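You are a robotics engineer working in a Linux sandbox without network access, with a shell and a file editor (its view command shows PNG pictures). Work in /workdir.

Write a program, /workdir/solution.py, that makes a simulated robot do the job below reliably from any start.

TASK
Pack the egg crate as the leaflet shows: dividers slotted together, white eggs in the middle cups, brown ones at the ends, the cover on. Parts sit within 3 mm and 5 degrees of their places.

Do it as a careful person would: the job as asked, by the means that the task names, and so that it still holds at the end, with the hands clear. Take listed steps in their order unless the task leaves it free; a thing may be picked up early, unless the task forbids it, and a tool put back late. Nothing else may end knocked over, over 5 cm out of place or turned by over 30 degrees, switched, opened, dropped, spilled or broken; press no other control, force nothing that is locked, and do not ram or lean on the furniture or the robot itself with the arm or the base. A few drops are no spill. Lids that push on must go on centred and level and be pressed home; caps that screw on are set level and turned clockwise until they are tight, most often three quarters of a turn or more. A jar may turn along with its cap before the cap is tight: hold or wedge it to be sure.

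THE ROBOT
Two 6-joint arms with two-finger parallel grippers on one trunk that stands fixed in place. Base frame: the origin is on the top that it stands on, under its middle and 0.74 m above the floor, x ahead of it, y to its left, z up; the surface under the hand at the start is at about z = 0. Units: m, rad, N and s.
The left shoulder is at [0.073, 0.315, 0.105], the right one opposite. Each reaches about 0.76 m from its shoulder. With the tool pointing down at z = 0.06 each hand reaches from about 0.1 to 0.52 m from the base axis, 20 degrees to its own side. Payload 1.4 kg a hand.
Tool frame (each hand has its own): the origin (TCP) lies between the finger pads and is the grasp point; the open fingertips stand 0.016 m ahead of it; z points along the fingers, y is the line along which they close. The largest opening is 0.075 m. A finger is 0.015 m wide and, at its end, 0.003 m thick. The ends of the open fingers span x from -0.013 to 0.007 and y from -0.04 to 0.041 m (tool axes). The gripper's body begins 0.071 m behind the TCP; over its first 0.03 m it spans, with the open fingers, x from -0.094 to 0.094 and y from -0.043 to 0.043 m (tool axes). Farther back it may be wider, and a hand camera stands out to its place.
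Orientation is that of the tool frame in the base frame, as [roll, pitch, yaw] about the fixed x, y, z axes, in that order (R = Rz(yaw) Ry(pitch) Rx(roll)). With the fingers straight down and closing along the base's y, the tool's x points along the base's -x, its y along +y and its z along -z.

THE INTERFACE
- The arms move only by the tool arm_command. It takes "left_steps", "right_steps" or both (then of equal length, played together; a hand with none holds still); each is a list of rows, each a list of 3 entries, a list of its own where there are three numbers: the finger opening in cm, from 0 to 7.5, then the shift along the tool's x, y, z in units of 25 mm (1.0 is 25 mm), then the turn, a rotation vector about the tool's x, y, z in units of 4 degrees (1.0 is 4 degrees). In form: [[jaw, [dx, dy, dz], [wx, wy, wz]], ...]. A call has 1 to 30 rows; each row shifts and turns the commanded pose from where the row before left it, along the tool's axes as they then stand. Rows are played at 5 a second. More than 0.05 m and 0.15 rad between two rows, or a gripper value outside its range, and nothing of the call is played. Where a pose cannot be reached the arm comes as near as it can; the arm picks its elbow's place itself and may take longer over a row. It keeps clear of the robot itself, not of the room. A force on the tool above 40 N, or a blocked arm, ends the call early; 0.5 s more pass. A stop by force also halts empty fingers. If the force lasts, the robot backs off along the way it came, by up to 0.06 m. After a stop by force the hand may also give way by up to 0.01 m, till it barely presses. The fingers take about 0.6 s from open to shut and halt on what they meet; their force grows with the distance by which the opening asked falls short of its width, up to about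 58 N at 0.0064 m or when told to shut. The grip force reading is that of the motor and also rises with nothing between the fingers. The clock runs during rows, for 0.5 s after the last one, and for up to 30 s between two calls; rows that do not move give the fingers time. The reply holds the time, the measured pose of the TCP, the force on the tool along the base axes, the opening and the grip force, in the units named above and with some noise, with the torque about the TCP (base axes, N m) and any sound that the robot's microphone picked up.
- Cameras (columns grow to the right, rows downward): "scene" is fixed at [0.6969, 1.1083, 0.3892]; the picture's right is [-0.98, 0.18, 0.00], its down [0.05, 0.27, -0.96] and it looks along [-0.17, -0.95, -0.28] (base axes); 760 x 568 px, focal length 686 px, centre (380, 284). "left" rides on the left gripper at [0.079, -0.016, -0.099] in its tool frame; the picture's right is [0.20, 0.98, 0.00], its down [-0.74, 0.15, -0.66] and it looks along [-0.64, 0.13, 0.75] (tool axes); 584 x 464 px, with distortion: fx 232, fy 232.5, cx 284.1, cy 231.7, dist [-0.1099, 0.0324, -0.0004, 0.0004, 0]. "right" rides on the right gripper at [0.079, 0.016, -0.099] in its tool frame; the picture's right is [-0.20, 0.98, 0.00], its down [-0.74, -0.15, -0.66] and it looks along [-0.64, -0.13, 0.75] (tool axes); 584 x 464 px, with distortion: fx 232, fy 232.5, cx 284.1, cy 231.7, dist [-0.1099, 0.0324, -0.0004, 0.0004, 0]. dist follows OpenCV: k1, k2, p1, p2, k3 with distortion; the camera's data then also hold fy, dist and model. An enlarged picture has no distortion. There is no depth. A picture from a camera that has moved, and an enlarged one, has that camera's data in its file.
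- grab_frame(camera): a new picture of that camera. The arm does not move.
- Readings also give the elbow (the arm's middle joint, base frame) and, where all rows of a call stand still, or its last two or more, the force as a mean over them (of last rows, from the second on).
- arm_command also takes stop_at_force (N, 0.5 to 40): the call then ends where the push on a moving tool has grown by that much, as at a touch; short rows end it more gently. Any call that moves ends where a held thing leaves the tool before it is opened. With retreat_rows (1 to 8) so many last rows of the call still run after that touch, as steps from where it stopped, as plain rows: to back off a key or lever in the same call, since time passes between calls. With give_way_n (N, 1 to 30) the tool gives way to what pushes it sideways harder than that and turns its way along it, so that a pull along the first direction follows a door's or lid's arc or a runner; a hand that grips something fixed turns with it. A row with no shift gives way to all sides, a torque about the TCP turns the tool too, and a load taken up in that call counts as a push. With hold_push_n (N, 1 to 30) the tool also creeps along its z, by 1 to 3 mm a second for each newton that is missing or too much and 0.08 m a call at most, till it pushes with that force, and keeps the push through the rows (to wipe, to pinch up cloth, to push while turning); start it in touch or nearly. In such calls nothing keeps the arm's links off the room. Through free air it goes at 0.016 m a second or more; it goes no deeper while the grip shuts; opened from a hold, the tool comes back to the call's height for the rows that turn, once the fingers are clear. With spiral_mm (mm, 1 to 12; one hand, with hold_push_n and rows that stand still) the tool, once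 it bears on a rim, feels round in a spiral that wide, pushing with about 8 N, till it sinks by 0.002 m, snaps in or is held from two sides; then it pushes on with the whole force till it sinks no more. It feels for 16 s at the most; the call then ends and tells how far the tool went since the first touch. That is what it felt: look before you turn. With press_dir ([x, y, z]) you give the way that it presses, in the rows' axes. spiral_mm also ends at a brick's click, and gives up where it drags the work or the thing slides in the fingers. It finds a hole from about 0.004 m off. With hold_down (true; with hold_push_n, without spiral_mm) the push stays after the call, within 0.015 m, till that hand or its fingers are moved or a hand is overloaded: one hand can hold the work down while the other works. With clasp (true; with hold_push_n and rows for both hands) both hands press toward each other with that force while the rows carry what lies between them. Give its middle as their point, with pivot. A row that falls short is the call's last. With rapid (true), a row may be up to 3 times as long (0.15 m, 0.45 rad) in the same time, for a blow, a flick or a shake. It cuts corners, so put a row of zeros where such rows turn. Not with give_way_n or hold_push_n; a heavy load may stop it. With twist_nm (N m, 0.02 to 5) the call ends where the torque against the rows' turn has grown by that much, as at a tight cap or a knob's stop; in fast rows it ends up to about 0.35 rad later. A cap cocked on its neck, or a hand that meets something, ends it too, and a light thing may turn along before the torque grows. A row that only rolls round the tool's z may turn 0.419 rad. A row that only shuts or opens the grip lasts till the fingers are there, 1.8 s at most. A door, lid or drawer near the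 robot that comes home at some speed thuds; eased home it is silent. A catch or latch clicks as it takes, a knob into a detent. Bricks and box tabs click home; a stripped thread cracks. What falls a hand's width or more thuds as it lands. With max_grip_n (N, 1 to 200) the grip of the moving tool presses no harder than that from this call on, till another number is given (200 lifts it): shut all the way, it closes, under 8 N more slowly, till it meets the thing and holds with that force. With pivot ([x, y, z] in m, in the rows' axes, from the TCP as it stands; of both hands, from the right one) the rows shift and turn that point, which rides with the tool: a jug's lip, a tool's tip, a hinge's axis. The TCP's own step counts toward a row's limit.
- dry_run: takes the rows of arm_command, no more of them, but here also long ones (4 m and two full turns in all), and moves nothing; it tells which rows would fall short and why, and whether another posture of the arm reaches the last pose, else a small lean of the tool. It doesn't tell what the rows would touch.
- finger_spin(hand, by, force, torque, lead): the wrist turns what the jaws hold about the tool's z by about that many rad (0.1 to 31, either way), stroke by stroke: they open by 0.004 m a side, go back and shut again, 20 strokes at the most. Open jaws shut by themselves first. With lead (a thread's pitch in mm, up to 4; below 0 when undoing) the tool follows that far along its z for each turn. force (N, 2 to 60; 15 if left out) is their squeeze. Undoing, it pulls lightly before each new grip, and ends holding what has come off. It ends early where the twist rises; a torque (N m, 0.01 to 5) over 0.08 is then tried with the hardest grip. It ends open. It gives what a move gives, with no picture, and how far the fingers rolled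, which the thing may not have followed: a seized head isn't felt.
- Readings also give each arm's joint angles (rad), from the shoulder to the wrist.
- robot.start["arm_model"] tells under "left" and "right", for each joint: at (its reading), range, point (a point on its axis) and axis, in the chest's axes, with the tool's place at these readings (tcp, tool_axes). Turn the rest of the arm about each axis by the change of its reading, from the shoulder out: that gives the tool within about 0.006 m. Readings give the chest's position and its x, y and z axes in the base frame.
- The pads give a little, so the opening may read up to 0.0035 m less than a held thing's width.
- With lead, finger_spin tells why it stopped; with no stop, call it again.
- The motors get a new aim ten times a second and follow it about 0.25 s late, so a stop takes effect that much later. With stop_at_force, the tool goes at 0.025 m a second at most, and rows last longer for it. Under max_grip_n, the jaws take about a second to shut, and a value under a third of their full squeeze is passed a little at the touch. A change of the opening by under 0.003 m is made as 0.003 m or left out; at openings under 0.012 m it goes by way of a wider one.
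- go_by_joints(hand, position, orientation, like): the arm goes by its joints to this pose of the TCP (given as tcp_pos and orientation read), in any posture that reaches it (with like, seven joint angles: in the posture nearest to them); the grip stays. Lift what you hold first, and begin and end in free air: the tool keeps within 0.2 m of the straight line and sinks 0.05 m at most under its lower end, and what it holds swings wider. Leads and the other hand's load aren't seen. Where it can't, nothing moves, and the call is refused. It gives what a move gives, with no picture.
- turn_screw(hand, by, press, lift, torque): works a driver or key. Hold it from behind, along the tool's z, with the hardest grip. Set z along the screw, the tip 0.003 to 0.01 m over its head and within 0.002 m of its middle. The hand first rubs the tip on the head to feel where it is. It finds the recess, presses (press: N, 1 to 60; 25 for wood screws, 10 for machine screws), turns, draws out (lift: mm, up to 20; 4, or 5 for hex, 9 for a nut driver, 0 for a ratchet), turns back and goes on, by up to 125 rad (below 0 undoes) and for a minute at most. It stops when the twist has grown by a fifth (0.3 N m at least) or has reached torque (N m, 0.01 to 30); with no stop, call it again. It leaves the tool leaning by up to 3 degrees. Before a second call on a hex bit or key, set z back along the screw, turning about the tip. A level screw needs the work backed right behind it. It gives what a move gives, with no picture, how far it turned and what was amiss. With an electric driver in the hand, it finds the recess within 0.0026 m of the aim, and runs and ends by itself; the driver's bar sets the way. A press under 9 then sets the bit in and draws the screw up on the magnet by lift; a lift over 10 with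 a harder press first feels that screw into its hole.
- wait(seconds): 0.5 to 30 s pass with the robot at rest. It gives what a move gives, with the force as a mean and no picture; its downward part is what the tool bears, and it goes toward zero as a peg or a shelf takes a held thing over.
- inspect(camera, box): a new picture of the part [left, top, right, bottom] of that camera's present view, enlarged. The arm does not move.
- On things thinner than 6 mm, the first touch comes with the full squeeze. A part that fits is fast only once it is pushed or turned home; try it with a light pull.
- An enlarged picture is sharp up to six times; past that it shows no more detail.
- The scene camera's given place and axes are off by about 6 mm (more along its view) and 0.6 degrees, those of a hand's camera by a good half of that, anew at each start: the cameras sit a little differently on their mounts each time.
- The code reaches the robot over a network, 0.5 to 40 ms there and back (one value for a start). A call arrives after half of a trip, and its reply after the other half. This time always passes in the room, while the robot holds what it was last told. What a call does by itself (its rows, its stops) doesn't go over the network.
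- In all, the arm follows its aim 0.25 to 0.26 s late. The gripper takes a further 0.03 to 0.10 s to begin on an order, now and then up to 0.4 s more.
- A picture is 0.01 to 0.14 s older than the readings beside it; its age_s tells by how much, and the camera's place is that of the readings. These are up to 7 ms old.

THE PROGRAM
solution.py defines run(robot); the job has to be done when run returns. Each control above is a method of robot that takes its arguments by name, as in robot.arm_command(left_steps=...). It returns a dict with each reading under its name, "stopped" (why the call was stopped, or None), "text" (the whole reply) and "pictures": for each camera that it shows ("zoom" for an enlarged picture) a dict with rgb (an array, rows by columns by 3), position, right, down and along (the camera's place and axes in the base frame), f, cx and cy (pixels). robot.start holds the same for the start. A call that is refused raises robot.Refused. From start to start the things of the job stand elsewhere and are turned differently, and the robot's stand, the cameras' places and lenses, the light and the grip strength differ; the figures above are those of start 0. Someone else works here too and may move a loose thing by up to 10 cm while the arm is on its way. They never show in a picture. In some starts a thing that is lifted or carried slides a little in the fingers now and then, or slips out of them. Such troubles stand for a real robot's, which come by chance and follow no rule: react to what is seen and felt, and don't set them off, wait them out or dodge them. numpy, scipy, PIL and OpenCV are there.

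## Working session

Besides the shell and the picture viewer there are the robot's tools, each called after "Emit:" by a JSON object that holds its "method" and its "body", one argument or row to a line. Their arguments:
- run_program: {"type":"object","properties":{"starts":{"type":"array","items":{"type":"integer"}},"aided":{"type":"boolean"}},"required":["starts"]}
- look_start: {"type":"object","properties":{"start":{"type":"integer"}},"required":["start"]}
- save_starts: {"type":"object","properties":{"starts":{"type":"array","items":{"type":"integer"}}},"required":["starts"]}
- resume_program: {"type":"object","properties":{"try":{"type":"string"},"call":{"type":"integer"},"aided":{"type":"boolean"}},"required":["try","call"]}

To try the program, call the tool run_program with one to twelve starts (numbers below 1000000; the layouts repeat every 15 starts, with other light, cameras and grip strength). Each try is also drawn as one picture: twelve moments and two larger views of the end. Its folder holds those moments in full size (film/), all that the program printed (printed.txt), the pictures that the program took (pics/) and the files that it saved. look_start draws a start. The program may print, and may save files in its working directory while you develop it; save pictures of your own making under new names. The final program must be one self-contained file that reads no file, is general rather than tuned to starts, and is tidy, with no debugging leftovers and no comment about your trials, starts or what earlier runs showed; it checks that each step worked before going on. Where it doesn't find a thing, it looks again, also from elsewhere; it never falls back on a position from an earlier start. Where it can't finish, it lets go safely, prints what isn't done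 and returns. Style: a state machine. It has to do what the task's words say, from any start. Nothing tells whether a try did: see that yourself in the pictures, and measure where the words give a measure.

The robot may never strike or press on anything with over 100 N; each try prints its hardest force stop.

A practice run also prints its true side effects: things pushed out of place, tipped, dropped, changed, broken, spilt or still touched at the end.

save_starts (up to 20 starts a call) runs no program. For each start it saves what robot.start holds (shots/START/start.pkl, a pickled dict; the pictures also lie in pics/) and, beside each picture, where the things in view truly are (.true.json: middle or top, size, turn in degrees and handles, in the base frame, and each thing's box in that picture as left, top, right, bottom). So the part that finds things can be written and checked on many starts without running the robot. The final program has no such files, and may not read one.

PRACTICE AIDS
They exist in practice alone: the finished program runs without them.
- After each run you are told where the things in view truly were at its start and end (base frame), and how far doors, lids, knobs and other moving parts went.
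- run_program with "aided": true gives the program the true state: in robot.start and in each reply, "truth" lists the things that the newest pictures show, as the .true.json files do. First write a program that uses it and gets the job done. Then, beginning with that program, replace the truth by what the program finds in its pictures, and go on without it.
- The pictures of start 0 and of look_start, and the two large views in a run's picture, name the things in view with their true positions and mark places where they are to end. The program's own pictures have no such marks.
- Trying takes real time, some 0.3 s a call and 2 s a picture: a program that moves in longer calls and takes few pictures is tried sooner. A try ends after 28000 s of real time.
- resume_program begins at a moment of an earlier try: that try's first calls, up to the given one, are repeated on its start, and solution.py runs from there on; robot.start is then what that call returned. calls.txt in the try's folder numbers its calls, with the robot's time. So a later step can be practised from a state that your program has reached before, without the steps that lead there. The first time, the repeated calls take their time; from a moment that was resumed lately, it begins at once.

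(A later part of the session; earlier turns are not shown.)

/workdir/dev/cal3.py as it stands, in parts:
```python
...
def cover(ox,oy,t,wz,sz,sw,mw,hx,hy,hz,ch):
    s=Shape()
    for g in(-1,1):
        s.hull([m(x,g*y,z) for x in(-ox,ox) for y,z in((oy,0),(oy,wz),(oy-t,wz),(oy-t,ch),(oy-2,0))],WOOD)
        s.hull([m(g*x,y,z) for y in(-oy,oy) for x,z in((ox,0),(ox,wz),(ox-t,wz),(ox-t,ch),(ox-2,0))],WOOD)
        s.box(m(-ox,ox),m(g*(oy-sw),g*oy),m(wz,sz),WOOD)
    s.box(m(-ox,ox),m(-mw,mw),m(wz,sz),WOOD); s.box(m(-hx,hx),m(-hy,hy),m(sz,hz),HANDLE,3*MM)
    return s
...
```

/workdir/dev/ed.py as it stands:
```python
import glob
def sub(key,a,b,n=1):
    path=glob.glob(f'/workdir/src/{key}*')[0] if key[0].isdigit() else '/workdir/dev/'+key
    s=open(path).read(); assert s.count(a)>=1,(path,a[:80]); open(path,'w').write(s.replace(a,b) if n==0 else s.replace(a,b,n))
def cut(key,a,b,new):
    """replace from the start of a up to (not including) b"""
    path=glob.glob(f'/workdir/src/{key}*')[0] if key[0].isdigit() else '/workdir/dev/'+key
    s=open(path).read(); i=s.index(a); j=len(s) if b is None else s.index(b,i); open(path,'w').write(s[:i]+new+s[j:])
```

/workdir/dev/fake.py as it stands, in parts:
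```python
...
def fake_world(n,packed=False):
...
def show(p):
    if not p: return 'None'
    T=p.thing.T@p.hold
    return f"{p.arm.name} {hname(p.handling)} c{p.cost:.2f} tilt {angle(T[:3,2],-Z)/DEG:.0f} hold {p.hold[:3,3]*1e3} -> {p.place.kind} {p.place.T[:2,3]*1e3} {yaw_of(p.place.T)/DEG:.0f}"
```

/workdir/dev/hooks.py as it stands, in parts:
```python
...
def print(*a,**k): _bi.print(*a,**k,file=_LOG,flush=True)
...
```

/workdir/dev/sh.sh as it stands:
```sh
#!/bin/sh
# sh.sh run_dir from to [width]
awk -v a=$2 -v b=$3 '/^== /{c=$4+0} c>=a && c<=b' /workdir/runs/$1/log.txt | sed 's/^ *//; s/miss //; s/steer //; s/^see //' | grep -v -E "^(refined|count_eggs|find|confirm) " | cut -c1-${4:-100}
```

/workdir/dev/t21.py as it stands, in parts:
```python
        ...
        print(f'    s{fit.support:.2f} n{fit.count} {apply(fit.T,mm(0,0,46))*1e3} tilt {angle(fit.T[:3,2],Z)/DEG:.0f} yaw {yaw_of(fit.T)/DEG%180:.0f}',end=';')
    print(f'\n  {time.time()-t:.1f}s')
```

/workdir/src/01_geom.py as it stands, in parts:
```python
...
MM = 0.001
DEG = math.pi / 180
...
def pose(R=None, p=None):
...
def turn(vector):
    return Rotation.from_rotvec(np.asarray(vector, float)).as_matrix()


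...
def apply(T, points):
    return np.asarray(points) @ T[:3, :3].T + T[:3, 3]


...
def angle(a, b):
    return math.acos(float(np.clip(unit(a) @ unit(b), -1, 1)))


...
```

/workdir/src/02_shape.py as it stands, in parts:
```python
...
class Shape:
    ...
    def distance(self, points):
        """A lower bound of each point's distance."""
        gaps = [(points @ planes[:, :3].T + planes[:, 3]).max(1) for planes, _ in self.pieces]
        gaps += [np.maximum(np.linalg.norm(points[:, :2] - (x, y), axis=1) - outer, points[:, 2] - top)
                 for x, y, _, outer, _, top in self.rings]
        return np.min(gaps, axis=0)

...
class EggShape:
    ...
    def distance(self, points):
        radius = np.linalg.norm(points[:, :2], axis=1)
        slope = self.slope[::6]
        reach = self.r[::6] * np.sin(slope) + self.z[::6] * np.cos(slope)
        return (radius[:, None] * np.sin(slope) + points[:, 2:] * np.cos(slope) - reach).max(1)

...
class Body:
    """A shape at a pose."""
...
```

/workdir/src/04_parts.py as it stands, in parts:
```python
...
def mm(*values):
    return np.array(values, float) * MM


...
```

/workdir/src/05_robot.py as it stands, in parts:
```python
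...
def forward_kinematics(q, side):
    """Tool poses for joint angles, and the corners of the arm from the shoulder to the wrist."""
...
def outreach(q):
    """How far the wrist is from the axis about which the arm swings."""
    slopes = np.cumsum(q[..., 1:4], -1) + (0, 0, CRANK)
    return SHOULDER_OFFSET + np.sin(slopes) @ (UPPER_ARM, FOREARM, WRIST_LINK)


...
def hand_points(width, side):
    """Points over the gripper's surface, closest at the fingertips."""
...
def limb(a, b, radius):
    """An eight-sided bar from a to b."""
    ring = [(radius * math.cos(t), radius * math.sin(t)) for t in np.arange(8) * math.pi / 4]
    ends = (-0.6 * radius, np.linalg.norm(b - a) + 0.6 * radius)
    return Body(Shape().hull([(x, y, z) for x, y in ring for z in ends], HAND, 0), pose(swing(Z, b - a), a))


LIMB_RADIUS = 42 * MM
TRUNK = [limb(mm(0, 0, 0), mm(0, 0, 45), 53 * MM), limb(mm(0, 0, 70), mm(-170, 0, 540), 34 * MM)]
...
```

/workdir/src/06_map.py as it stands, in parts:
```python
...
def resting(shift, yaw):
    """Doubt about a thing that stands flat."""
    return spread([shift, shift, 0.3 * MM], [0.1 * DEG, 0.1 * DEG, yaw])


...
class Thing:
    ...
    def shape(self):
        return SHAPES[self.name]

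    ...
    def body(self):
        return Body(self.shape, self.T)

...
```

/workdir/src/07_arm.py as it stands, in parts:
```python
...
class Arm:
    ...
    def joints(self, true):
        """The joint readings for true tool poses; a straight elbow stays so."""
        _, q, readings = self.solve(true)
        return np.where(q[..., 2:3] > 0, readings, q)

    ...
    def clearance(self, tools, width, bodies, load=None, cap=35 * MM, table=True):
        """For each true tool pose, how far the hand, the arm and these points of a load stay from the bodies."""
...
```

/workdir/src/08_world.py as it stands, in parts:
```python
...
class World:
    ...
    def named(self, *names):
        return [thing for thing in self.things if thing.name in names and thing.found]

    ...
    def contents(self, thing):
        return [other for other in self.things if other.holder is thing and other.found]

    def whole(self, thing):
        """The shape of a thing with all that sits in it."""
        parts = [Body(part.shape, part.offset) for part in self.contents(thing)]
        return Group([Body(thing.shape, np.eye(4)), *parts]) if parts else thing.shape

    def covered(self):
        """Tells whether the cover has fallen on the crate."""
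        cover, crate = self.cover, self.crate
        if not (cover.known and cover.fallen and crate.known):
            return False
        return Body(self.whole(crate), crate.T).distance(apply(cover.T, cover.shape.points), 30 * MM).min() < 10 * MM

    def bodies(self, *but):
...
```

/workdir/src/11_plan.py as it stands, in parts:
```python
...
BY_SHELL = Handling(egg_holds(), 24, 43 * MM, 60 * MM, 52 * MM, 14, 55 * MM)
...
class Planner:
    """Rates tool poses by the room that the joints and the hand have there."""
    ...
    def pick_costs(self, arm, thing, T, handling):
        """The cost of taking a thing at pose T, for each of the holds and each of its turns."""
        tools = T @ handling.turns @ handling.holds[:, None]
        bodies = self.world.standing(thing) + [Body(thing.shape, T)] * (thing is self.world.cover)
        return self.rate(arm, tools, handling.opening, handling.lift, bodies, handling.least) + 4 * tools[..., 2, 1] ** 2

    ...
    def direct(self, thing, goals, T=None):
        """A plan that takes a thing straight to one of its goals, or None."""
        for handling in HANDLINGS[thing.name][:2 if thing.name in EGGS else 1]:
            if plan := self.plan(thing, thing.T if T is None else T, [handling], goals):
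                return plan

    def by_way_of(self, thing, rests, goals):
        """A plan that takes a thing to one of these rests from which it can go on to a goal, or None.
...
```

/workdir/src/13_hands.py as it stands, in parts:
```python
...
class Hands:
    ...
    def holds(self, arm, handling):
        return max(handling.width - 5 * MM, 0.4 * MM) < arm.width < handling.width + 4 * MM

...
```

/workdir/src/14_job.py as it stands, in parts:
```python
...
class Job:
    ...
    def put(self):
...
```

```bash
cd /workdir && cat src/07_arm.py; sed -n '283,316p' runs/057_start64/calls.txt | cut -c1-140
```

```text
# ---------------------------------------------------------------- the arms

ROW_SHIFT, ROW_TURN = 25 * MM, 4 * DEG
JOINT_DOUBT = np.diag((np.array([0.8, 0.7, 0.8, 2.3, 1.3, 1.3]) * DEG) ** 2)
POSTURE_DOUBT = spread(1.5 * MM, 0.4 * DEG)
PLAY = spread(0.3 * MM, 0.1 * DEG)
# A swoop's rows: the height over its end, and the share of a swing of the joints that hardly moves the hand.
SWOOP = ((24, 0), (29, 1), (29, 1), (28, 0), (21, 0), (14, 0), (9, 0), (5, 0), (2, 0), (0, 0), (0, 0))
SWING = np.array([1, 0, -1, 1, -1, 1]) * 0.02


class Setback(Exception):
    """A step didn't work; the job looks at how things stand and tries again."""


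def key_width(width):
    return round(width / (0.5 * MM)) * 0.5 * MM


def distance_between(A, B):
    d = gap(A, B)
    return math.hypot(np.linalg.norm(d[:3]), 0.25 * np.linalg.norm(d[3:]))


def eased(count):
    """Shares of a way for so many rows, slow at both ends."""
    speed = np.minimum(np.minimum(np.arange(count) + 0.5, count - np.arange(count) - 0.5), 2.0)
    return np.cumsum(speed) / speed.sum()


class HandCamera:
    """The camera on a gripper. Its mount is found from where the fingers show."""

    def __init__(self, arm, chart, picture):
        self.arm, self.name, self.whole = arm, arm.name, View(picture)
        self.given = inv(arm.read) @ self.whole.T
        self.mount = chart.add(self.given, spread(mm(3.5, 2.5, 4), 0.35 * DEG))
        self.estimates = [self.mount, *arm.estimates]

    @property
    def T(self):
        return self.arm.T @ self.mount.value

    def took(self, view):
        self.arm.read = view.T @ inv(self.given)
        self.arm.drift()
        view.camera, view.T = self, self.T
        return view


class Arm:
    """One arm: `aim` is the pose commanded, `read` the pose read and `T` the true pose as far as it is known.
    `refused` are true poses that it couldn't get to."""
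    known = True

    def __init__(self, robot, chart, name):
        self.robot, self.chart, self.name, self.side = robot, chart, name, SIDES[name]
        self.take(robot.start)
        self.aim = self.home = self.last_seen = self.read
        self.jaw, self.load = WIDEST, None
        self.trail, self.halted, self.refused = [self.aim], False, []
        self.stand = chart.add(pose(turn(Y * STAND_TILT), shoulder(self.side)), spread(2 * MM, np.array([0.3, 0.6, 0.1]) * DEG))
        self.offsets = chart.add(np.zeros(6), JOINT_DOUBT)
        self.varying = chart.add(np.eye(4), POSTURE_DOUBT)
        self.estimates = [self.stand, self.offsets, self.varying]
        self.camera = HandCamera(self, chart, robot.start["pictures"][name])

    def take(self, reply):
        R = Rotation.from_euler("xyz", reply[f"{self.name}_orientation"]).as_matrix()
        self.read = pose(R, reply[f"{self.name}_tcp_pos"])
        self.width, self.squeeze = reply[f"{self.name}_grip_width"], reply[f"{self.name}_grasp_force"]
        self.force = np.array(reply[f"{self.name}_ft_force"])

    def true_for(self, read):
        q = inverse_kinematics(read, self.side)
        T = self.stand.value @ pose(p=-shoulder(self.side)) @ self.rejointed(read, q, q + self.offsets.value + sag(q))
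        T[..., :3, :3] = self.varying.value[:3, :3] @ T[..., :3, :3]
        T[..., :3, 3] += self.varying.value[:3, 3]
        return T

    def solve(self, true):
        """For true tool poses: the poses on a level stand, their joint angles, and the readings of those joints."""
        T = np.array(true)
        T[..., :3, :3] = self.varying.value[:3, :3].T @ T[..., :3, :3]
        T[..., :3, 3] -= self.varying.value[:3, 3]
        T = pose(p=shoulder(self.side)) @ inv(self.stand.value) @ T
        q = inverse_kinematics(T, self.side)
        return T, q, q - self.offsets.value - sag(q - self.offsets.value)

    def rejointed(self, T, old, new):
        return forward_kinematics(new, self.side)[0] @ np.linalg.inv(forward_kinematics(old, self.side)[0]) @ T

    def read_for(self, true):
        return self.rejointed(*self.solve(true))

    @property
    def T(self):
        return self.true_for(self.read)

    @property
    def at(self):
        return self.T[:3, 3]

    def joints(self, true):
        """The joint readings for true tool poses; a straight elbow stays so."""
        _, q, readings = self.solve(true)
        return np.where(q[..., 2:3] > 0, readings, q)

    def hovering(self, tools, height, pivot=None):
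        """True tool poses raised by a height, and leaned outward about the pivot as far as the joints need it."""
        def strained(T):
            q = self.joints(T)
            return (slack(q) < 0.05) | (q[:, 2] < STRETCHED)

        tools = pose(p=Z * height) @ tools.reshape(-1, 4, 4)
        pivots = tools[:, :3, 3] if pivot is None else np.tile(pivot + Z * height, (len(tools), 1))
        return leaned(tools, pivots, self.side, strained, np.arange(1.5 * DEG, height * 0.25 * DEG / MM, 1.5 * DEG))

    def drift(self):
        """The part of the hand's error that goes with the posture is forgotten as the arm moves on."""
        way = distance_between(self.last_seen, self.read)
        if way > 0.3 * MM:
            share = math.exp(-0.5 * (way / 0.22) ** 2)
            self.varying.value = between(np.eye(4), self.varying.value, share)
            self.chart.fade(self.varying, share, (1 - share ** 2) * POSTURE_DOUBT + PLAY)
            self.last_seen = self.read

    def loosen(self, doubt):
        self.chart.fade(self.varying, 1, doubt)

    def body(self):
        return Body(hand_shape(key_width(self.width), self.side), self.T)

    def bodies(self, spacing=0.0, tool=None):
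        """The hand and the limbs, as they stand or for another true pose of the tool."""
        tool = self.T if tool is None else tool
        corners = forward_kinematics(self.joints(tool), self.side)[1]
        return [Body(self.body().shape, tool), *(limb(a, b, LIMB_RADIUS + spacing) for a, b in zip(corners, corners[1:]))]

    # ---- moving

    def playable(self, aims):
        """These aims within the joints' limits, rounded as the robot rounds its steps, and with more rows
        where the elbow is nearly straight."""
        def strained(T):
            q = inverse_kinematics(T, self.side)
            return (q[:, 2] < 0.1) | (q[:, 3] > JOINT_HIGH[3] - 0.01)

        aims = np.array(aims)
        path = np.array([self.aim, *leaned(aims, aims[:, :3, 3], self.side, strained, np.arange(1, 30) * 0.5 * DEG)])
        elbow, rows = np.maximum(inverse_kinematics(path, self.side)[:, 2], JOINT_LOW[2]), [self.aim]
        for a, b, stretch in zip(path, path[1:], np.diff(1 / elbow)):
            count = math.ceil(max(abs(stretch) / 0.12, distance_between(a, b) / (36 * MM), 1))
            for k in range(count):
                step = inv(rows[-1]) @ between(a, b, (k + 1) / count)
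                rows.append(rows[-1] @ pose(turn(turn_vector(step[:3, :3]).round(4)), step[:3, 3].round(4)))
        return rows[1:] + rows[-1:] * (4 if elbow[-4:].min() < STRETCHED else 0)

    def rows(self, aims):
        """The arguments of a call that leads through these aims."""
        steps = [inv(a) @ b for a, b in zip([self.aim, *aims], aims)]
        return {f"{self.name}_steps": [[self.jaw * 100, (step[:3, 3] / ROW_SHIFT).tolist(),
                                        (turn_vector(step[:3, :3]) / ROW_TURN).tolist()] for step in steps]}

    def barred(self, aims):
        """Asks the robot whether it would halt on this way, to keep clear of itself."""
        return "would meet" in self.robot.dry_run(**self.rows(aims[::-(len(aims) // 30 + 1)][::-1]))["text"]

    def play(self, aims, **options):
        """Plays a row for each pose."""
        aims = self.playable(aims)
        for first in range(0, len(aims), 30):
            some = aims[first:first + 30]
            reply = self.robot.arm_command(**self.rows(some), **options)
            self.take(reply)
            reached = int(np.argmin([distance_between(aim, self.read) for aim in some]))
            self.aim, self.trail = some[-1], (self.trail + some[:reached + 1])[-40:]
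            if reply["stopped"] or "out of reach" in reply["text"] or distance_between(self.aim, self.read) > 40 * MM:
                self.aim, self.halted = self.read, "left the tool" not in (reply["stopped"] or "")
                self.refused += [self.true_for(aims[-1])] * self.halted
                raise Setback(f"the {self.name} arm stopped: {reply['stopped'] or 'it fell short'}")

    def back_off(self):
        """Goes back a little along the way it came if something has halted it; tells whether it did."""
        way = [self.aim]
        while self.halted and self.trail and len(way) < 5:
            aim = self.trail.pop()
            if min(distance_between(aim, passed) for passed in way) > 12 * MM:
                way.append(aim)
        self.halted = False
        if len(way) > 1:
            self.play(way[1:] + way[-1:])
        return len(way) > 1

    def shift(self, d, pace=20 * MM):
        """Shifts and turns the hand along a straight line, by the base axes."""
        way = max(np.linalg.norm(d[:3]) / pace, np.linalg.norm(d[3:]) / min(4 * pace, 0.12))
        count = math.ceil(way) + (2 if way > 1 else 0)
        start = self.aim
        self.play([nudged(start, d * share) for share in eased(max(count, 1))] + [nudged(start, d)])

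    def rise(self, height, pace=20 * MM):
        self.shift(np.r_[0, 0, height, 0, 0, 0], pace)

    def move(self, goal, pace=20 * MM):
        self.shift(gap(self.read, self.read_for(goal)), pace)

    def settle(self, goal, shift=0.8 * MM, tilt=0.4 * DEG, tries=5):
        """Works against friction and sag until the hand is at the goal; tells whether it got there."""
        for attempt in range(tries + 1):
            miss = gap(self.read, self.read_for(goal))
            if np.linalg.norm(miss[:3]) < shift and np.linalg.norm(miss[3:]) < tilt:
                return True
            if attempt == tries or np.linalg.norm(gap(self.read, self.aim)[:3]) > 15 * MM:
                return False
            self.shift(miss)

    def swoop(self, aim):
        """Lifts the hand and comes down on an aim, in a way that takes up the joints' play alike each time."""
        postures = [inverse_kinematics(shifted(aim, Z * height * MM), self.side) + share * SWING for height, share in SWOOP]
        self.play(forward_kinematics(np.array(postures), self.side)[0])

    def grip(self, width, force=200):
        self.jaw = width
        self.play([self.aim], max_grip_n=force)

    # ---- keeping clear

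    def clearance(self, tools, width, bodies, load=None, cap=35 * MM, table=True):
        """For each true tool pose, how far the hand, the arm and these points of a load stay from the bodies."""
        points = hand_points(key_width(width), self.side)
        points = points if load is None else np.vstack([points, load])
        points = points @ tools[:, :3, :3].swapaxes(1, 2) + tools[:, None, :3, 3]
        corners = forward_kinematics(self.joints(tools), self.side)[1]
        arm = np.concatenate([corners[:, 1:], *(corners[:, 2:3] * k + corners[:, 3:4] * (1 - k) for k in (0.25, 0.5, 0.75))], 1)
        result = np.full(len(tools), cap)
        if table:
            result = np.minimum(np.minimum(points[..., 2].min(1), arm[..., 2].min(1) - LIMB_RADIUS), cap)
        for body in bodies:
            result = np.minimum(result, body.distance(points, cap).min(1))
            result = np.minimum(result, body.distance(arm, cap + LIMB_RADIUS).min(1) - LIMB_RADIUS)
        return result

    def load_points(self):
        if self.load is not None:
            points = self.load.shape.points
            return apply(self.load.offset, points[::len(points) // 250 + 1])

    def routes(self, start, goal):
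        """Lists of postures that lead from one to the other, the short ones first."""
        def raised(q):
            T = forward_kinematics(q, self.side)[0]
            lifted = [inverse_kinematics(shifted(T, Z * h), self.side) for h in mm(25, 50, 90)]
            return lifted + [q + (0, -up, fold, pitch, 0, 0) for up, fold, pitch in
                             ((0.15, 0, 0), (0.3, 0, 0), (0.3, 0.2, 0.2), (0.55, 0.2, 0), (0.8, 0.6, 0), (1.0, 0.5, -0.3))]

        def usable(postures):
            return [[]] + [[q] for q in postures if slack(q) > 0.02 and outreach(q) > LEAST_OUTREACH]

        routes = [[start, *a, *b, goal] for a in usable(raised(start)) for b in usable(raised(goal))]
        routes += [[start, *a, goal] for a in usable(raised((start + goal) / 2))[1:]]
        routes += [[start, *a, *b, goal] for a, b in zip(*(usable(q + DRAWS[k::8] * 0.35 - (0, 0.3, 0, 0, 0, 0))
                                                           for k, q in enumerate((start, goal))))]
        return sorted(routes, key=lambda route: np.linalg.norm(np.diff(route, axis=0) * (1, 1.3, 1, 0.5, 0.4, 0.3), axis=1).sum())

    def travel(self, goal, bodies, margin=30 * MM, pace=32 * MM):
        """Goes to a true pose along a way that keeps clear of the bodies; tells whether there is one."""
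        start, end = inverse_kinematics(self.read, self.side), self.joints(goal)
        if min(slack(start) + 0.2, slack(end)) < 0:
            return False
        barred = 0
        for route in self.routes(start, end):
            postures = np.vstack([start, *(np.linspace(a, b, math.ceil(np.abs(b - a).max() / 0.025) + 2)[1:]
                                           for a, b in zip(route, route[1:]))])
            tools = forward_kinematics(postures, self.side)[0]
            turns = np.linalg.norm(turn_vector(tools[1:, :3, :3] @ tools[:-1, :3, :3].swapaxes(1, 2)), axis=1)
            way = np.r_[0, np.cumsum(np.maximum(np.linalg.norm(np.diff(tools[:, :3, 3], axis=0), axis=1), 0.3 * turns))]
            room = self.clearance(self.true_for(tools), max(self.width, self.jaw), bodies, self.load_points())
            need = np.minimum(room[0] + 0.2 * way, room[-1] + 0.2 * (way[-1] - way)) - 2 * MM
            if (room >= np.minimum(need, margin)).all():
                stops = eased(math.ceil(way[-1] / pace) + 2) * way[-1]
                aims = forward_kinematics(np.column_stack([np.interp(stops, way, q) for q in postures.T]), self.side)[0]
                lag = gap(self.read, self.aim)
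                aims = [nudged(aim, lag * max(0, 0.75 - k / 4)) for k, aim in enumerate(aims)] + [aims[-1]]
                if not self.barred(aims):
                    self.play(aims)
                    return True
                barred += 1
                if barred > 5:
                    break
        return False
283 360.1 s arm_command
284 360.1 s inspect
285 361.4 s dry_run
286 363.9 s arm_command
287 364.0 s dry_run
288 367.3 s arm_command
289 367.3 s inspect
290 373.9 s inspect
291 374.7 s dry_run
292 380.0 s arm_command
293 387.2 s inspect
294 389.6 s dry_run
295 390.9 s arm_command
296 398.3 s inspect
297 399.2 s dry_run
298 405.7 s arm_command
299 410.1 s arm_command
300 410.1 s grab_frame
301 410.6 s dry_run
302 412.7 s arm_command
303 418.4 s inspect
304 419.6 s dry_run
305 426.1 s arm_command
306 431.7 s arm_command
307 431.7 s grab_frame
308 432.1 s dry_run
309 434.2 s arm_command
310 440.0 s inspect
311 440.3 s dry_run
312 444.7 s arm_command
313 444.7 s grab_frame
314 445.0 s dry_run
315 447.1 s arm_command
316 447.2 s dry_run
```

```bash
cd /workdir && grep -n "INSP\|short TRUE" runs/057_start61/log.txt | cut -c1-170; sh dev/sh.sh 057_start61 268 296 150 | head -60
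```

```text
85:    short TRUE d[-2.63  4.55 -0.23] tilt 1 (est 0.9)
103:    short TRUE d[-1.84  3.25 -0.18] tilt 0 (est 0.2)
114:    short TRUE d[-3.98  3.37  0.16] tilt 1 (est 1.4)
135:    short TRUE d[-1.85  4.07 -0.16] tilt 0 (est 0.1)
323:   INSP long (-0.1 -0.4 0.1 | 0.01 -0.26 -179.95) TRUE d[-1.58  4.96 -0.11] tilt 0 (est 0.2)
324:   INSP short (-0.1 -0.0 -0.0 | -0.14 0.00 -0.02) TRUE d[-1.32  4.91 -0.22] tilt 0 (est 0.1)
325:   INSP short (-0.2 0.0 -0.0 | 0.05 -0.02 -0.04) TRUE d[-2.    5.36 -0.27] tilt 0 (est 0.1)
326:   INSP white (0.1 -0.1 0.1 | 1.06 -0.04 165.24) TRUE d[-1.94  3.9  -0.14] tilt 1 (est 0.8)
327:   INSP brown (0.5 -0.2 0.1 | 2.70 1.76 75.55) TRUE d[-1.85  4.51 -0.09] tilt 2 (est 3.0)
328:   INSP brown (-0.1 -0.0 0.1 | -0.06 -0.81 -15.13) TRUE d[-1.92  4.32 -0.19] tilt 1 (est 0.8)
329:   INSP brown (0.3 0.2 -0.0 | -0.31 2.27 61.63) TRUE d[-2.28  5.54 -0.23] tilt 1 (est 2.2)
330:   INSP brown (0.3 -0.0 0.0 | 0.71 2.21 45.59) TRUE d[-1.48  4.33 -0.13] tilt 1 (est 2.3)
331:   INSP white (0.1 0.1 0.0 | -0.48 1.00 45.70) TRUE d[-1.49  4.8  -0.16] tilt 1 (est 1.1)
== choose call 276 cpu 50
== inspect call 276 cpu 50
v79 left crate: s0.93 n338 (-0.5 -2.2 -0.4 | -0.08 0.01 0.03)
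v79 left long: s0.74 n86 (0.4 -0.6 0.3 | -0.49 -0.78 -0.00)
v79 left short: s0.64 n63 (-0.4 -0.1 0.1 | -0.78 0.45 0.21)
v79 left short wide: s0.66 n67 (-1.2 1.0 1.4 | -1.06 1.12 0.03)
v79 left short: s0.67 n122 (-0.3 -0.3 -0.2 | -0.27 0.50 0.05)
v79 left short wide: s0.65 n103 (-1.7 1.2 1.7 | 0.20 0.95 -0.08)
v79 left white: s0.85 n46 (-0.3 0.0 0.2 | 0.24 -3.11 -0.06)
v79 left brown: s0.80 n40 (0.2 -0.1 0.2 | 0.20 -1.03 0.89)
v79 left brown: s0.86 n50 (-0.0 -0.0 0.4 | -0.64 -0.93 1.52)
v79 left brown: s0.71 n34 (-0.4 0.4 0.0 | -2.65 -2.76 0.03)
v79 left brown: s0.82 n33 (-0.2 0.4 -0.0 | -2.72 -2.13 1.69)
v79 left white: s0.93 n42 (-0.5 0.1 0.1 | -1.09 -3.08 -0.42)
v80 left crate: s0.94 n359 (0.6 1.3 -0.5 | 0.35 -0.08 -0.13)
v80 left long: s0.69 n113 (0.2 -0.1 0.5 | -0.46 -0.63 0.20)
v80 left long wide: s0.71 n119 (-1.2 -0.9 2.5 | -1.15 -1.14 -0.01)
v80 left short: s0.67 n47 (-0.1 0.4 -0.1 | 0.81 -0.60 -0.13)
v80 left short wide: s0.67 n52 (-1.0 0.7 1.0 | 2.11 -0.59 0.35)
v80 left short: s0.58 n28 (-0.1 0.0 -0.2 | 0.08 -0.08 -0.02)
v80 left short wide: s0.66 n43 (-1.0 0.8 0.7 | 2.36 -0.83 0.60)
v80 left white: s0.83 n43 (0.0 0.3 0.4 | -3.29 0.46 -2.95)
v80 left brown: s0.78 n50 (-0.0 0.4 0.4 | -1.14 -1.67 0.09)
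v80 left brown: s0.86 n38 (-0.1 0.2 0.3 | -1.83 -1.14 -4.64)
v80 left brown: s0.95 n41 (0.4 -0.2 0.2 | 0.69 2.92 4.77)
v80 left brown: s0.85 n46 (0.1 -0.2 0.4 | 1.06 0.54 1.73)
v80 left white: s0.92 n45 (-0.0 0.0 0.2 | 0.05 0.09 5.13)
INSP long (-0.1 -0.4 0.1 | 0.01 -0.26 -179.95) TRUE d[-1.58  4.96 -0.11] tilt 0 (est 0.2)
INSP short (-0.1 -0.0 -0.0 | -0.14 0.00 -0.02) TRUE d[-1.32  4.91 -0.22] tilt 0 (est 0.1)
INSP short (-0.2 0.0 -0.0 | 0.05 -0.02 -0.04) TRUE d[-2.    5.36 -0.27] tilt 0 (est 0.1)
INSP white (0.1 -0.1 0.1 | 1.06 -0.04 165.24) TRUE d[-1.94  3.9  -0.14] tilt 1 (est 0.8)
INSP brown (0.5 -0.2 0.1 | 2.70 1.76 75.55) TRUE d[-1.85  4.51 -0.09] tilt 2 (est 3.0)
INSP brown (-0.1 -0.0 0.1 | -0.06 -0.81 -15.13) TRUE d[-1.92  4.32 -0.19] tilt 1 (est 0.8)
INSP brown (0.3 0.2 -0.0 | -0.31 2.27 61.63) TRUE d[-2.28  5.54 -0.23] tilt 1 (est 2.2)
INSP brown (0.3 -0.0 0.0 | 0.71 2.21 45.59) TRUE d[-1.48  4.33 -0.13] tilt 1 (est 2.3)
INSP white (0.1 0.1 0.0 | -0.48 1.00 45.70) TRUE d[-1.49  4.8  -0.16] tilt 1 (est 1.1)
== choose call 282 cpu 56
v81 left crate: s0.89 n278 (0.1 -0.1 0.1 | -0.36 0.08 0.02)
v81 left rack: s0.71 n49 (-0.1 0.0 0.5 | 0.01 -0.13 0.03)
v82 left crate: s0.88 n173 (-1.0 0.1 2.0 | -0.24 -0.02 -0.07)
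v82 left rack: s0.53 n18 (-0.1 0.0 -0.2 | -0.04 0.00 -0.00)
PLAN left cover at [754.71 312.09   0.11] BY_END cost 7.48 tilt 50 -> spot [340. 390.   0.]
== take call 289 cpu 59
v83 left left: s0.85 n141 (-0.1 -0.1 -0.0 | -0.11 0.08 0.05)
v83 left cover: s0.18 n54 (-1.5 0.2 -5.3 | -0.13 0.07 0.03)
v83 left cover wide: s0.24 n67 (-12.6 -5.0 -2.9 | -0.12 0.26 0.15)
Setback: the cover one isn't where it was.
== recover call 293 cpu 60
== choose call 294 cpu 60
== search call 294 cpu 60
v85 left left: s0.81 n134 (-0.1 -0.1 -0.0 | -0.12 0.09 0.05)
v85 left rack: s0.00 n0 (0.0 0.1 -0.0 | 0.02 -0.01 -0.01)
v85 left board: s0.00 n0 (0.1 0.0 -0.2 | 0.02 -0.01 0.00)
v85 left crate: s0.00 n0 (0.0 0.0 -0.1 | 0.02 -0.01 -0.00)
v85 left leaflet: s0.00 n0 (0.1 0.0 -0.1 | 0.02 -0.01 0.00)
v86 scene rack: s0.84 n196 (0.0 0.2 0.6 | 0.05 -0.02 -0.01)
v86 scene board: s0.98 n414 (-0.9 -0.5 1.4 | -0.08 0.04 -0.00)
v86 scene crate: s0.89 n346 (-0.1 -0.4 -0.0 | 0.05 -0.06 0.01)
v86 scene leaflet: s0.94 n178 (0.1 0.0 -0.3 | -0.08 0.06 -0.04)
missing [] leaf 4/0.6 cove 96/2.0 crat 5/0.1 long 332/9.2 shor 374/-80.9 shor 315/-80.9 w152 b131 b224 b258 b183 w173
```

```bash
cd /workdir && ls -t dev | head -70 | tr '\n' ' '; echo; grep -l "Planner" dev/*.py; sed -n 1,40p $(ls -t $(grep -l "Planner" dev/*.py) | head -1)
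```

```text
dropc.py sum.py job.py hooks.py t22.py t21.py pk3.py slips.py lab.py t20.py exp19.py t19.py t18.py exp18.py pk2.py pk.py t17.py exp17.py guard.pkl t16.py exp16.py t15.py t14.py exp15.py drop.py exp14.py exp13.py t13.py exp11.py exp12.py t12.py t11.py exp10.py sh.sh err5.py err3.py err4.py err2.py sum.sh t9.py ed.py t10.py fake.py lib.py exp9.py t8.py t7.py t6.py t5.py exp8.py vm.py exp7.py exp6.py t4.py plot.py exp5.py build.sh exp4.py t3.py t2.py t1.py col.py errmodel.py cal7.py cal6.py cal5.py exp3.py cal4.py cal3.py cal_rest2.py 
dev/t10.py
dev/t11.py
dev/t12.py
dev/t13.py
dev/t17.py
dev/t9.py
exec(open('/workdir/dev/fake.py').read())
for n in range(15):
    w=fake_world(n,1); P=Planner(w); out=[]
    for e in w.named('brown','white'):
        goals=[(g,0) for g in w.goals if g.kind==e.name]
        p=P.direct(e,goals)
        if not p: out.append('None'); continue
        T=(e.T@p.hold)[None]; c=p.arm.clearance(T,p.handling.opening,TRUNK,table=False,cap=.099)[0]
        q=p.arm.joints(T); C=forward_kinematics(q,p.arm.side)[1][0]
        u=limb(C[0],C[1],LIMB_RADIUS).distance(apply(T[0],hand_points(key_width(p.handling.opening),p.arm.side)),.099).min()
        out.append(f"{p.arm.name[0]}{p.cost:.1f}/{c*1e3:.0f}/{u*1e3:.0f}")
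    print(n,*out)
```

```bash
cd /workdir && sed -n 296,384p runs/057_start64/log.txt | grep -v "refined\|find " | cut -c1-150 | tail -52
```

```text
   see v78 left leaflet: s0.78 n113 (-0.7 0.4 -1.8 | 0.13 0.26 -0.25)
   see v78 left leaflet wide: s0.99 n142 (0.3 -1.6 -3.6 | -0.13 0.78 -1.11)
   missing [] leaf 15/0.1 cove 12/0.1 crat 12/-0.4 long 279/22.6 shor 310/-67.4 shor 253/-67.4 b140 w205 b248 b273 w215 b156(tilt 88/0 h-170)
== choose call 281 cpu 54
== examine call 281 cpu 54
   EXAM brown  None TRUE d[-13.74   2.29   0.15] tilt 84 (est 83.1)
== choose call 289 cpu 57
   PLAN right brown at [  68.26 -170.71   21.15] BY_SHELL cost 3.65 tilt 36 -> brown [383.47 178.43  40.64]
== take call 289 cpu 62
   see v82 scene brown: s0.94 n60 (0.1 1.4 0.1 | 0.18 -1.17 -0.32)
   GLANCE 83.1 -> TRUE d[-13.74   3.08   0.1 ] tilt 84 (est 84.0)
Setback: the right arm finds no free way.
== recover call 292 cpu 65
== choose call 292 cpu 65
   PLAN right brown at [  68.26 -169.92   21.1 ] BY_SHELL cost 3.89 tilt 15 -> egg [142.47 -38.98  38.47]
== take call 292 cpu 70
   see v83 scene brown: s0.94 n60 (-0.2 -0.4 0.0 | 0.74 -0.44 -0.88)
   GLANCE 84.0 -> TRUE d[-13.8    2.92   0.12] tilt 84 (est 84.3)
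Setback: the right arm finds no free way.
== recover call 295 cpu 74
== choose call 295 cpu 74
   PLAN right brown at [  68.2  -170.08   21.12] BY_SHELL cost 4.43 tilt 14 -> egg [142.5  -38.95  38.47]
== take call 295 cpu 80
   see v84 scene brown: s0.94 n60 (0.3 0.7 0.2 | 0.04 -0.33 0.49)
   GLANCE 84.3 -> TRUE d[-13.78   3.     0.12] tilt 84 (est 84.4)
   see v85 right right: s0.75 n92 (0.8 -0.8 -0.2 | 0.18 -0.28 0.02)
   see v85 right brown: s1.00 n64 (3.6 12.1 4.8 | 2.33 -0.53 -0.36)
   !! right hand would fall short row 2, 3 (row 2: the arm would meet the robot's body; short by 0.016 m and 0.0 rad; no clear posture reaches the las
Setback: the right arm finds no free way.
== recover call 301 cpu 81
== choose call 302 cpu 81
   PLAN right brown at [  69.61 -168.43   21.52] BY_SHELL cost 4.37 tilt 14 -> egg [143.29 -38.51  38.45]
== take call 302 cpu 87
   see v86 scene brown: s0.94 n60 (0.2 0.6 0.2 | -0.24 -0.14 0.33)
   GLANCE 84.3 -> TRUE d[-12.39   4.62   0.52] tilt 84 (est 84.3)
   see v87 right right: s0.96 n133 (-0.1 0.1 -0.1 | -0.04 0.53 -0.10)
   see v87 right brown: s1.00 n64 (0.7 -0.5 1.5 | 0.03 0.12 -0.02)
   !! right hand would fall short row 2, 3 (row 2: the arm would meet the robot's body; short by 0.016 m and 0.0 rad; no clear posture reaches the las
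Setback: the right arm finds no free way.
== recover call 308 cpu 89
== choose call 309 cpu 89
   PLAN right brown at [  69.7  -168.69   21.49] BY_SHELL cost 4.44 tilt 15 -> egg [199.1  126.6   38.29]
== take call 309 cpu 94
   see v88 scene brown: s0.95 n61 (0.1 0.4 0.2 | -0.01 -0.09 0.24)
   GLANCE 84.3 -> TRUE d[-12.3    4.32   0.5 ] tilt 84 (est 84.3)
   see v89 right right: s0.92 n128 (-0.0 -0.0 -0.4 | -0.01 0.23 -0.04)
   see v89 right brown: s1.00 n64 (-0.7 -1.5 0.7 | -0.03 0.77 0.37)
   !! right hand would fall short row 2, 3 (row 2: the arm would meet the robot's body; short by 0.008 m and 0.0 rad; no clear posture reaches the las
Setback: the right arm finds no free way.
== recover call 314 cpu 95
== retire call 315 cpu 95
Not done: brown, cover not in place.
```

```bash
cd /workdir && cat dev/fake.py dev/lib.py dev/t17.py | cut -c1-200; sed -n 150,199p src/02_shape.py
```

```text
exec(open('/workdir/dev/lib.py').read())
class Fake:
    class Refused(Exception): pass
    def __init__(s,n): s.start=load_start(n)
    def grab_frame(s,camera): return s.start
def fake_world(n,packed=False):
    r=Fake(n); w=World(r); T=r.start['truth']
    def get(k): return [t for t in T if k in t['name']]
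    for th,k,z in((w.crate,'egg crate',CRATE_FEET),(w.cover,'crate cover',0),(w.leaflet,'leaflet',0)):
        if get(k): th.put(Table,truth_T(get(k)[0],z),resting(1e-3,.01))
    if get('leaflet'): pass
    L,S=get('long div'),get('short div')
    if L and len(S)==2:
        mid=min(S,key=lambda s:np.linalg.norm(np.subtract(s['centre'],L[0]['centre'])))
        d=np.subtract(L[0]['centre'],mid['centre']); w.rack.put(Table,flat(*mid['centre'][:2],math.atan2(d[1],d[0])-math.pi/2),resting(1e-3,.01))
    E=get('hen'); on=[e for e in E if abs(e['centre'][2]-.038)<.002]
    best=None
    for c in BOARD_CUPS:
        B=flat(*on[0]['centre'][:2],on[0]['yaw']*DEG)@pose(p=-c*(1,1,0))
        k=sum(min(np.linalg.norm(apply(B,c2)-e['centre']) for c2 in BOARD_CUPS)<.004 for e in on)
        if best is None or k>best[0]: best=(k,B)
    w.board.put(Table,best[1],resting(1e-3,.01))
    w.things=[t for t in w.things if t.name!='egg']
    if packed:
        for t,g in zip(w.named('long','short'),w.goals): w.seat(t,g,g.offset)
    if packed==2:
        for g in w.goals[3:9]: w.seat(w.add(g.kind),g,g.offset)
    else:
        for e in E:
            t=w.add(e['name'].split()[0])
            if e in on:
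                c=min(w.cups,key=lambda c:np.linalg.norm(c.T[:3,3]-e['centre'])); w.seat(t,c,c.offset)
            else: t.put(Table,pose(turn(Z*e['yaw']*DEG)@turn(Y*e['tilt']*DEG),e['centre']),resting(1e-3,.01))
    return w
def hname(h): return [k for k,v in globals().items() if v is h and k.startswith('BY')][0]
def show(p):
    if not p: return 'None'
    T=p.thing.T@p.hold
    return f"{p.arm.name} {hname(p.handling)} c{p.cost:.2f} tilt {angle(T[:3,2],-Z)/DEG:.0f} hold {p.hold[:3,3]*1e3} -> {p.place.kind} {p.place.T[:2,3]*1e3} {yaw_of(p.place.T)/DEG:.0f}"
import glob,pickle,json,sys,time
for _f in sorted(glob.glob('/workdir/src/[01]*.py')):
    exec(compile(open(_f).read(),_f,'exec'))
sys.path.insert(0,'/workdir/dev')
from mont import mont
np.set_printoptions(precision=3,suppress=True,linewidth=170)
def load_shots(run): return {s['tag']:s for s in pickle.load(open(glob.glob(f'/workdir/runs/{run:03d}_*/shots.pkl')[0],'rb'))}
def draw(view,bodies,k=1,others=(),crop=None,found=True):
    im=cv2.resize(view.rgb,None,fx=k,fy=k,interpolation=cv2.INTER_CUBIC) if k!=1 else view.rgb.copy()
    for b in bodies:
        e=Edges(view,b,[o for o in list(bodies)+list(others) if o is not b])
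        if not len(e): continue
        px=view.project(apply(b.T,e.points)); f,m=e.search(b.T,1.5,0.6)
        for p,q,mm in zip(px,f,m):
            ok=mm>0.4 and np.linalg.norm(p-q)<1.05
            c=(p+0.5)*k-0.5
            cv2.circle(im,(int(c[0]*16),int(c[1]*16)),14,(0,255,0) if ok else (255,0,0),-1,cv2.LINE_AA,4)
    if crop: im=im[crop[1]*k:crop[3]*k,crop[0]*k:crop[2]*k]
    return im
def truth_T(th,z=0): return flat(th['centre'][0],th['centre'][1],th['yaw']*DEG,z)
def fmt(d): return f'{np.round(d[:3]*1e3,1)}mm {np.round(d[3:]/DEG,2)}deg'
def calibrate(make,par,items,prior,fixed=(),rounds=4,others=lambda it:(),verbose=True):
    """items: list of dict(view,T). Bundle-adjust shape parameters."""
    names=[k for k in par if k not in fixed]
    for rnd in range(rounds):
        sh=make(**par); shs=[make(**{**par,k:par[k]+0.002}) for k in names]
        n=len(names); H=np.eye(n)/3**2; g=np.zeros(n)
        for it in items:
            v=it['view']
            f=fit_pose([v],Body(sh,it['T']),prior,others(it),reaches=(4,2,1.5) if rnd<2 else (2,1.5)); it['T']=T=f.T; it['fit']=f
            e=Edges(v,Body(sh,T),others(it)); reach=[5,3,2,1.5,1.5,1.5,1.5,1.5][rnd]
            px,m=e.search(T,reach,0.6); miss,J=e.linearised(T,px)
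            eye=apply(inv(T),v.eye); p0=v.project(apply(T,e.points))
            Js=np.column_stack([((v.project(apply(T,s.edges(eye)[0][e.index]))-p0)*e.across).sum(1)/0.002 if len(s.edges(eye)[0])==len(sh.edges(eye)[0]) else np.zeros(len(e)) for s in shs])
            w=m/(1+(miss/(0.5*reach))**2)**2/0.6**2
            A=J.T@(J*w[:,None])+prior; B=J.T@(Js*w[:,None]); C=Js.T@(Js*w[:,None])
            H+=C-B.T@np.linalg.solve(A,B); g+=Js.T@(w*miss)-B.T@np.linalg.solve(A,J.T@(w*miss))
        d=np.linalg.solve(H,g); sd=np.sqrt(np.diag(np.linalg.inv(H)))
        for k,x in zip(names,d): par[k]+=x
    if verbose:
        print({k:f'{par[k]:.2f}±{s:.2f}' for k,s in zip(names,sd)})
        print([f"{it['fit'].support:.2f}/{it['fit'].misfit:.2f}" for it in items])
    return par
def load_pic(path):
    d=json.load(open(path[:-4]+'.json')); d={k:(np.array(v) if isinstance(v,list) else v) for k,v in d.items()}
    d['rgb']=cv2.imread(path)[...,::-1].copy(); return d
def reading(r,h): return pose(Rotation.from_euler('xyz',r[h+'_orientation']).as_matrix(),r[h+'_tcp_pos'])
def load_start(s):
    d=pickle.load(open(f'/workdir/shots/{s}/start.pkl','rb'))
    d['truth']=json.load(open(f'/workdir/shots/{s}/pics/000_scene.true.json'))['things']; return d
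def render(view,bodies,step=2):
    u,v=np.meshgrid(np.arange(0,view.width,step),np.arange(0,view.height,step)); px=np.c_[u.ravel(),v.ravel()]
    d,n,s,i=cast_all(bodies,view.eye,view.rays(px))
    return i.reshape(u.shape),n.reshape(u.shape+(3,))
def outline(view,bodies,im=None):
    i,n=render(view,bodies,1); im=view.rgb.copy() if im is None else im
    e=np.zeros(i.shape,bool); e[1:]|=i[1:]!=i[:-1]; e[:,1:]|=i[:,1:]!=i[:,:-1]
    im[e]=(0,255,0); return im
import types as _ty
_m=_ty.ModuleType('sol'); sys.modules['sol']=_m
for _c in (Shape,EggShape,Group,Body): setattr(_m,_c.__name__,_c)
def load_cases(run,start=None):
    C=[]
    for f in sorted(glob.glob(f'/workdir/runs/{run:03d}_start{"*" if start is None else start}/cases.pkl')):
        views={}
        for c in pickle.load(open(f,'rb')): c['run']=f.split('/')[-2]; C.append(c)
    return C
def case_view(c):
    v=View(c['pic']); v.T=c['VT']; return v
exec(open('/workdir/dev/fake.py').read())
for n in range(15):
    w=fake_world(n,1); P=Planner(w); out=[]
    for e in w.named('brown','white'):
        goals=[(g,0) for g in w.goals if g.kind==e.name]
        p=P.direct(e,goals)
        if not p: out.append('None'); continue
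        T=(e.T@p.hold)[None]; c=p.arm.clearance(T,p.handling.opening,TRUNK,table=False,cap=.099)[0]
        q=p.arm.joints(T); C=forward_kinematics(q,p.arm.side)[1][0]
        u=limb(C[0],C[1],LIMB_RADIUS).distance(apply(T[0],hand_points(key_width(p.handling.opening),p.arm.side)),.099).min()
        out.append(f"{p.arm.name[0]}{p.cost:.1f}/{c*1e3:.0f}/{u*1e3:.0f}")
    print(n,*out)
        return (np.vstack([apply(T, points) for T, points, _ in parts]),
                np.vstack([tangents @ T[:3, :3].T for T, _, tangents in parts]))

    def cast(self, eye, rays):
        return cast_all(self.bodies, eye, rays)[:3]


class Body:
    """A shape at a pose."""

    def __init__(self, shape, T):
        self.shape, self.T = shape, T
        self.low, self.high = shape.corners.min(0), shape.corners.max(0)

    @property
    def at(self):
        return self.T[:3, 3]

    def near_rays(self, eye, rays):
        """Indices of the rays that pass through the body's bounding box."""
        o, d = apply(inv(self.T), eye), rays @ self.T[:3, :3] + 1e-12
        a, b = (self.low - o) / d, (self.high - o) / d
        return np.flatnonzero(np.maximum(a, b).min(1) > np.maximum(np.minimum(a, b).max(1), 0))

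    def cast(self, eye, rays):
        dist, normal, surface = self.shape.cast(apply(inv(self.T), eye), rays @ self.T[:3, :3])
        return dist, normal @ self.T[:3, :3].T, surface

    def distance(self, points, cap):
        """Each point's distance, counted up to `cap`."""
        local = apply(inv(self.T), points)
        near = ((local > self.low - cap) & (local < self.high + cap)).all(-1)
        result = np.full(near.shape, cap)
        if near.any():
            result[near] = np.minimum(self.shape.distance(local[near]), cap)
        return result


def cast_all(bodies, eye, rays):
    """First hits among the bodies: distance, normal, surface and the body's index (-1: the table)."""
    dist, normal = np.full(len(rays), np.inf), np.tile(Z, (len(rays), 1))
    surface, index = np.full(len(rays), TABLE), np.full(len(rays), -1)
    for k, body in enumerate(bodies):
        near = body.near_rays(eye, rays)
        if len(near):
            d, n, s = body.cast(eye, rays[near])
            first = d < dist[near]
            hit = near[first]
            dist[hit], normal[hit], surface[hit], index[hit] = d[first], n[first], s[first], k
    return dist, normal, surface, index
```

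```bash
cd /workdir && cat > /tmp/e.py <<'EOF'
exec(open('/workdir/dev/ed.py').read())
sub('08','''        return Body(self.whole(crate), crate.T).distance(apply(cover.T, cover.shape.points), 30 * MM).min() < 10 * MM
''','''        points = apply(cover.T, cover.shape.points)
        return any(thing.body().distance(points, 30 * MM).min() < 10 * MM for thing in (crate, *self.contents(crate)))
''')
EOF
python3 /tmp/e.py; grep "refined" runs/057_start64/log.txt | sort -t's' -k1,1 | awk '$0~/s(0\.9|1\.0)/' | tail -5
cat > dev/t23.py <<'EOF'
exec(open('/workdir/dev/fake.py').read())
w=fake_world(4,2); P=Planner(w)
e=w.named('brown')[0]; g=e.place
for h in (-170,-87,93,10):
    e.put(Table,pose(turn(Z*h*DEG)@turn(Y*84*DEG),mm(72,-170,21.3)),resting(1e-3,.01))
    t=time.time(); p=P.direct(e,[(g,0)]); q=P.by_way_of(e,[(c,0) for c in w.cups],[(g,0)]); print(h,show(p),'|',show(q),f'{time.time()-t:.1f}s')
    for a in w.arms:
        c=P.pick_costs(a,e,e.T,BY_SHELL); ok=np.argwhere(np.isfinite(c)); print('  ',a.name,len(ok))
        for i,j in sorted(ok,key=lambda k:c[tuple(k)])[:5]:
            T=(e.T@BY_SHELL.turns[j]@BY_SHELL.holds[i])[None]
            qq=a.joints(T); C=forward_kinematics(qq,a.side)[1][0]
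            u=limb(C[0],C[1],LIMB_RADIUS).distance(apply(T[0],hand_points(0.06,a.side)),.099).min()
            print(f'      hold {i*10-90} c{c[i,j]:.2f} tilt {angle(T[0,:3,2],-Z)/DEG:.0f} trunk {a.clearance(T,0.06,TRUNK,table=False,cap=.099)[0]*1e3:.0f} upper {u*1e3:.0f} q {qq[0]} out {outreach(qq)[0]*1e3:.0f}')
EOF
python3 dev/t23.py
```

```text
     refined v80 left brown at [  65.85 -171.15   19.38] s0.94 n60 axis [-0.98 -0.21 -0.  ]
     refined v80 left brown at [  66.09 -170.25   20.15] s1.00 n64 axis [-0.99 -0.05  0.14]
     refined v80 left brown at [  66.2  -168.24   21.95] s1.00 n64 axis [-0.97  0.05  0.23]
     refined v81 left brown at [  64.51 -174.34   17.27] s0.94 n60 axis [-0.04  0.58  0.81]
     refined v81 left brown at [  66.86 -171.68   20.23] s0.91 n48 axis [-0.98 -0.14  0.12]
-170 left BY_SHELL_TIGHTLY c6.57 tilt 37 hold [-4.484 -2.589 10.531] -> brown [385.661 312.869] -112 | right BY_SHELL c3.66 tilt 20 hold [-8.418 -2.256  2.947] -> egg [155.846 -40.154] -135 5.1s
   left 2
      hold 110 c2.98 tilt 30 trunk 33 upper 99 q [-1.473  0.531  1.306  0.733 -0.446  1.453] out 421
      hold 120 c3.02 tilt 39 trunk 33 upper 99 q [-1.403  0.55   1.316  0.728 -0.641  1.523] out 422
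   right 22
      hold -90 c0.98 tilt 16 trunk 29 upper 24 q [ 1.259 -0.125  2.146  1.156 -0.014  1.07 ] out 194
      hold -80 c1.03 tilt 15 trunk 26 upper 22 q [ 1.409 -0.207  2.173  1.149 -0.135  1.21 ] out 183
      hold 80 c1.06 tilt 15 trunk 28 upper 20 q [ 1.868 -0.241  2.218  1.175 -0.024 -1.484] out 170
      hold 70 c1.12 tilt 20 trunk 26 upper 20 q [ 2.039 -0.193  2.233  1.157 -0.149 -1.316] out 173
      hold -90 c1.18 tilt 6 trunk 14 upper 7 q [ 1.118 -0.376  2.29   1.047  0.102  0.94 ] out 156
-87 None | right BY_SHELL_TIGHTLY c7.16 tilt 31 hold [-6.928  4.     7.   ] -> egg [211.    125.309] -135 0.9s
   left 0
   right 0
93 None | right BY_SHELL c3.22 tilt 14 hold [-8.715  0.     2.947] -> egg [155.846 -40.154] -135 2.1s
   left 0
   right 3
      hold 70 c0.67 tilt 14 trunk 3 upper -14 q [ 1.529 -0.046  2.084  1.097 -0.004 -0.096] out 216
      hold 70 c0.94 tilt 20 trunk 6 upper -11 q [ 1.355  0.017  2.055  1.136  0.188 -0.36 ] out 223
      hold 60 c1.20 tilt 28 trunk 11 upper 1 q [ 1.404  0.186  1.958  1.223  0.147 -0.342] out 247
10 left BY_SHELL c3.99 tilt 37 hold [-8.093  2.168  5.961] -> brown [385.661 312.869] -112 | right BY_SHELL c2.73 tilt 14 hold [-8.715  0.     2.947] -> egg [155.846 -40.154] -135 7.1s
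   left 9
      hold 60 c2.25 tilt 28 trunk 38 upper 99 q [-1.297  0.644  1.246  0.79  -0.463 -1.438] out 434
      hold 70 c2.31 tilt 20 trunk 37 upper 99 q [-1.356  0.588  1.272  0.778 -0.276 -1.508] out 427
      hold 50 c2.33 tilt 37 trunk 39 upper 99 q [-1.247  0.723  1.195  0.828 -0.643 -1.362] out 443
      hold -50 c2.84 tilt 37 trunk 35 upper 99 q [-1.397  0.568  1.272  0.797 -0.615  1.597] out 424
      hold -40 c2.85 tilt 46 trunk 37 upper 99 q [-1.332  0.622  1.238  0.85  -0.802  1.692] out 430
   right 28
      hold 70 c0.19 tilt 14 trunk 22 upper 13 q [ 0.98  -0.229  2.242  1.061  0.191  0.787] out 175
      hold 60 c0.31 tilt 24 trunk 28 upper 24 q [ 0.883 -0.057  2.191  1.099  0.282  0.659] out 194
      hold 50 c0.51 tilt 34 trunk 34 upper 33 q [0.813 0.124 2.133 1.15  0.352 0.544] out 212
      hold 80 c0.86 tilt 4 trunk 16 upper 8 q [ 1.113 -0.384  2.286  1.038  0.073  0.936] out 157
      hold 80 c0.96 tilt 15 trunk 31 upper 25 q [ 1.242 -0.14   2.148  1.152 -0.041  1.108] out 193
```

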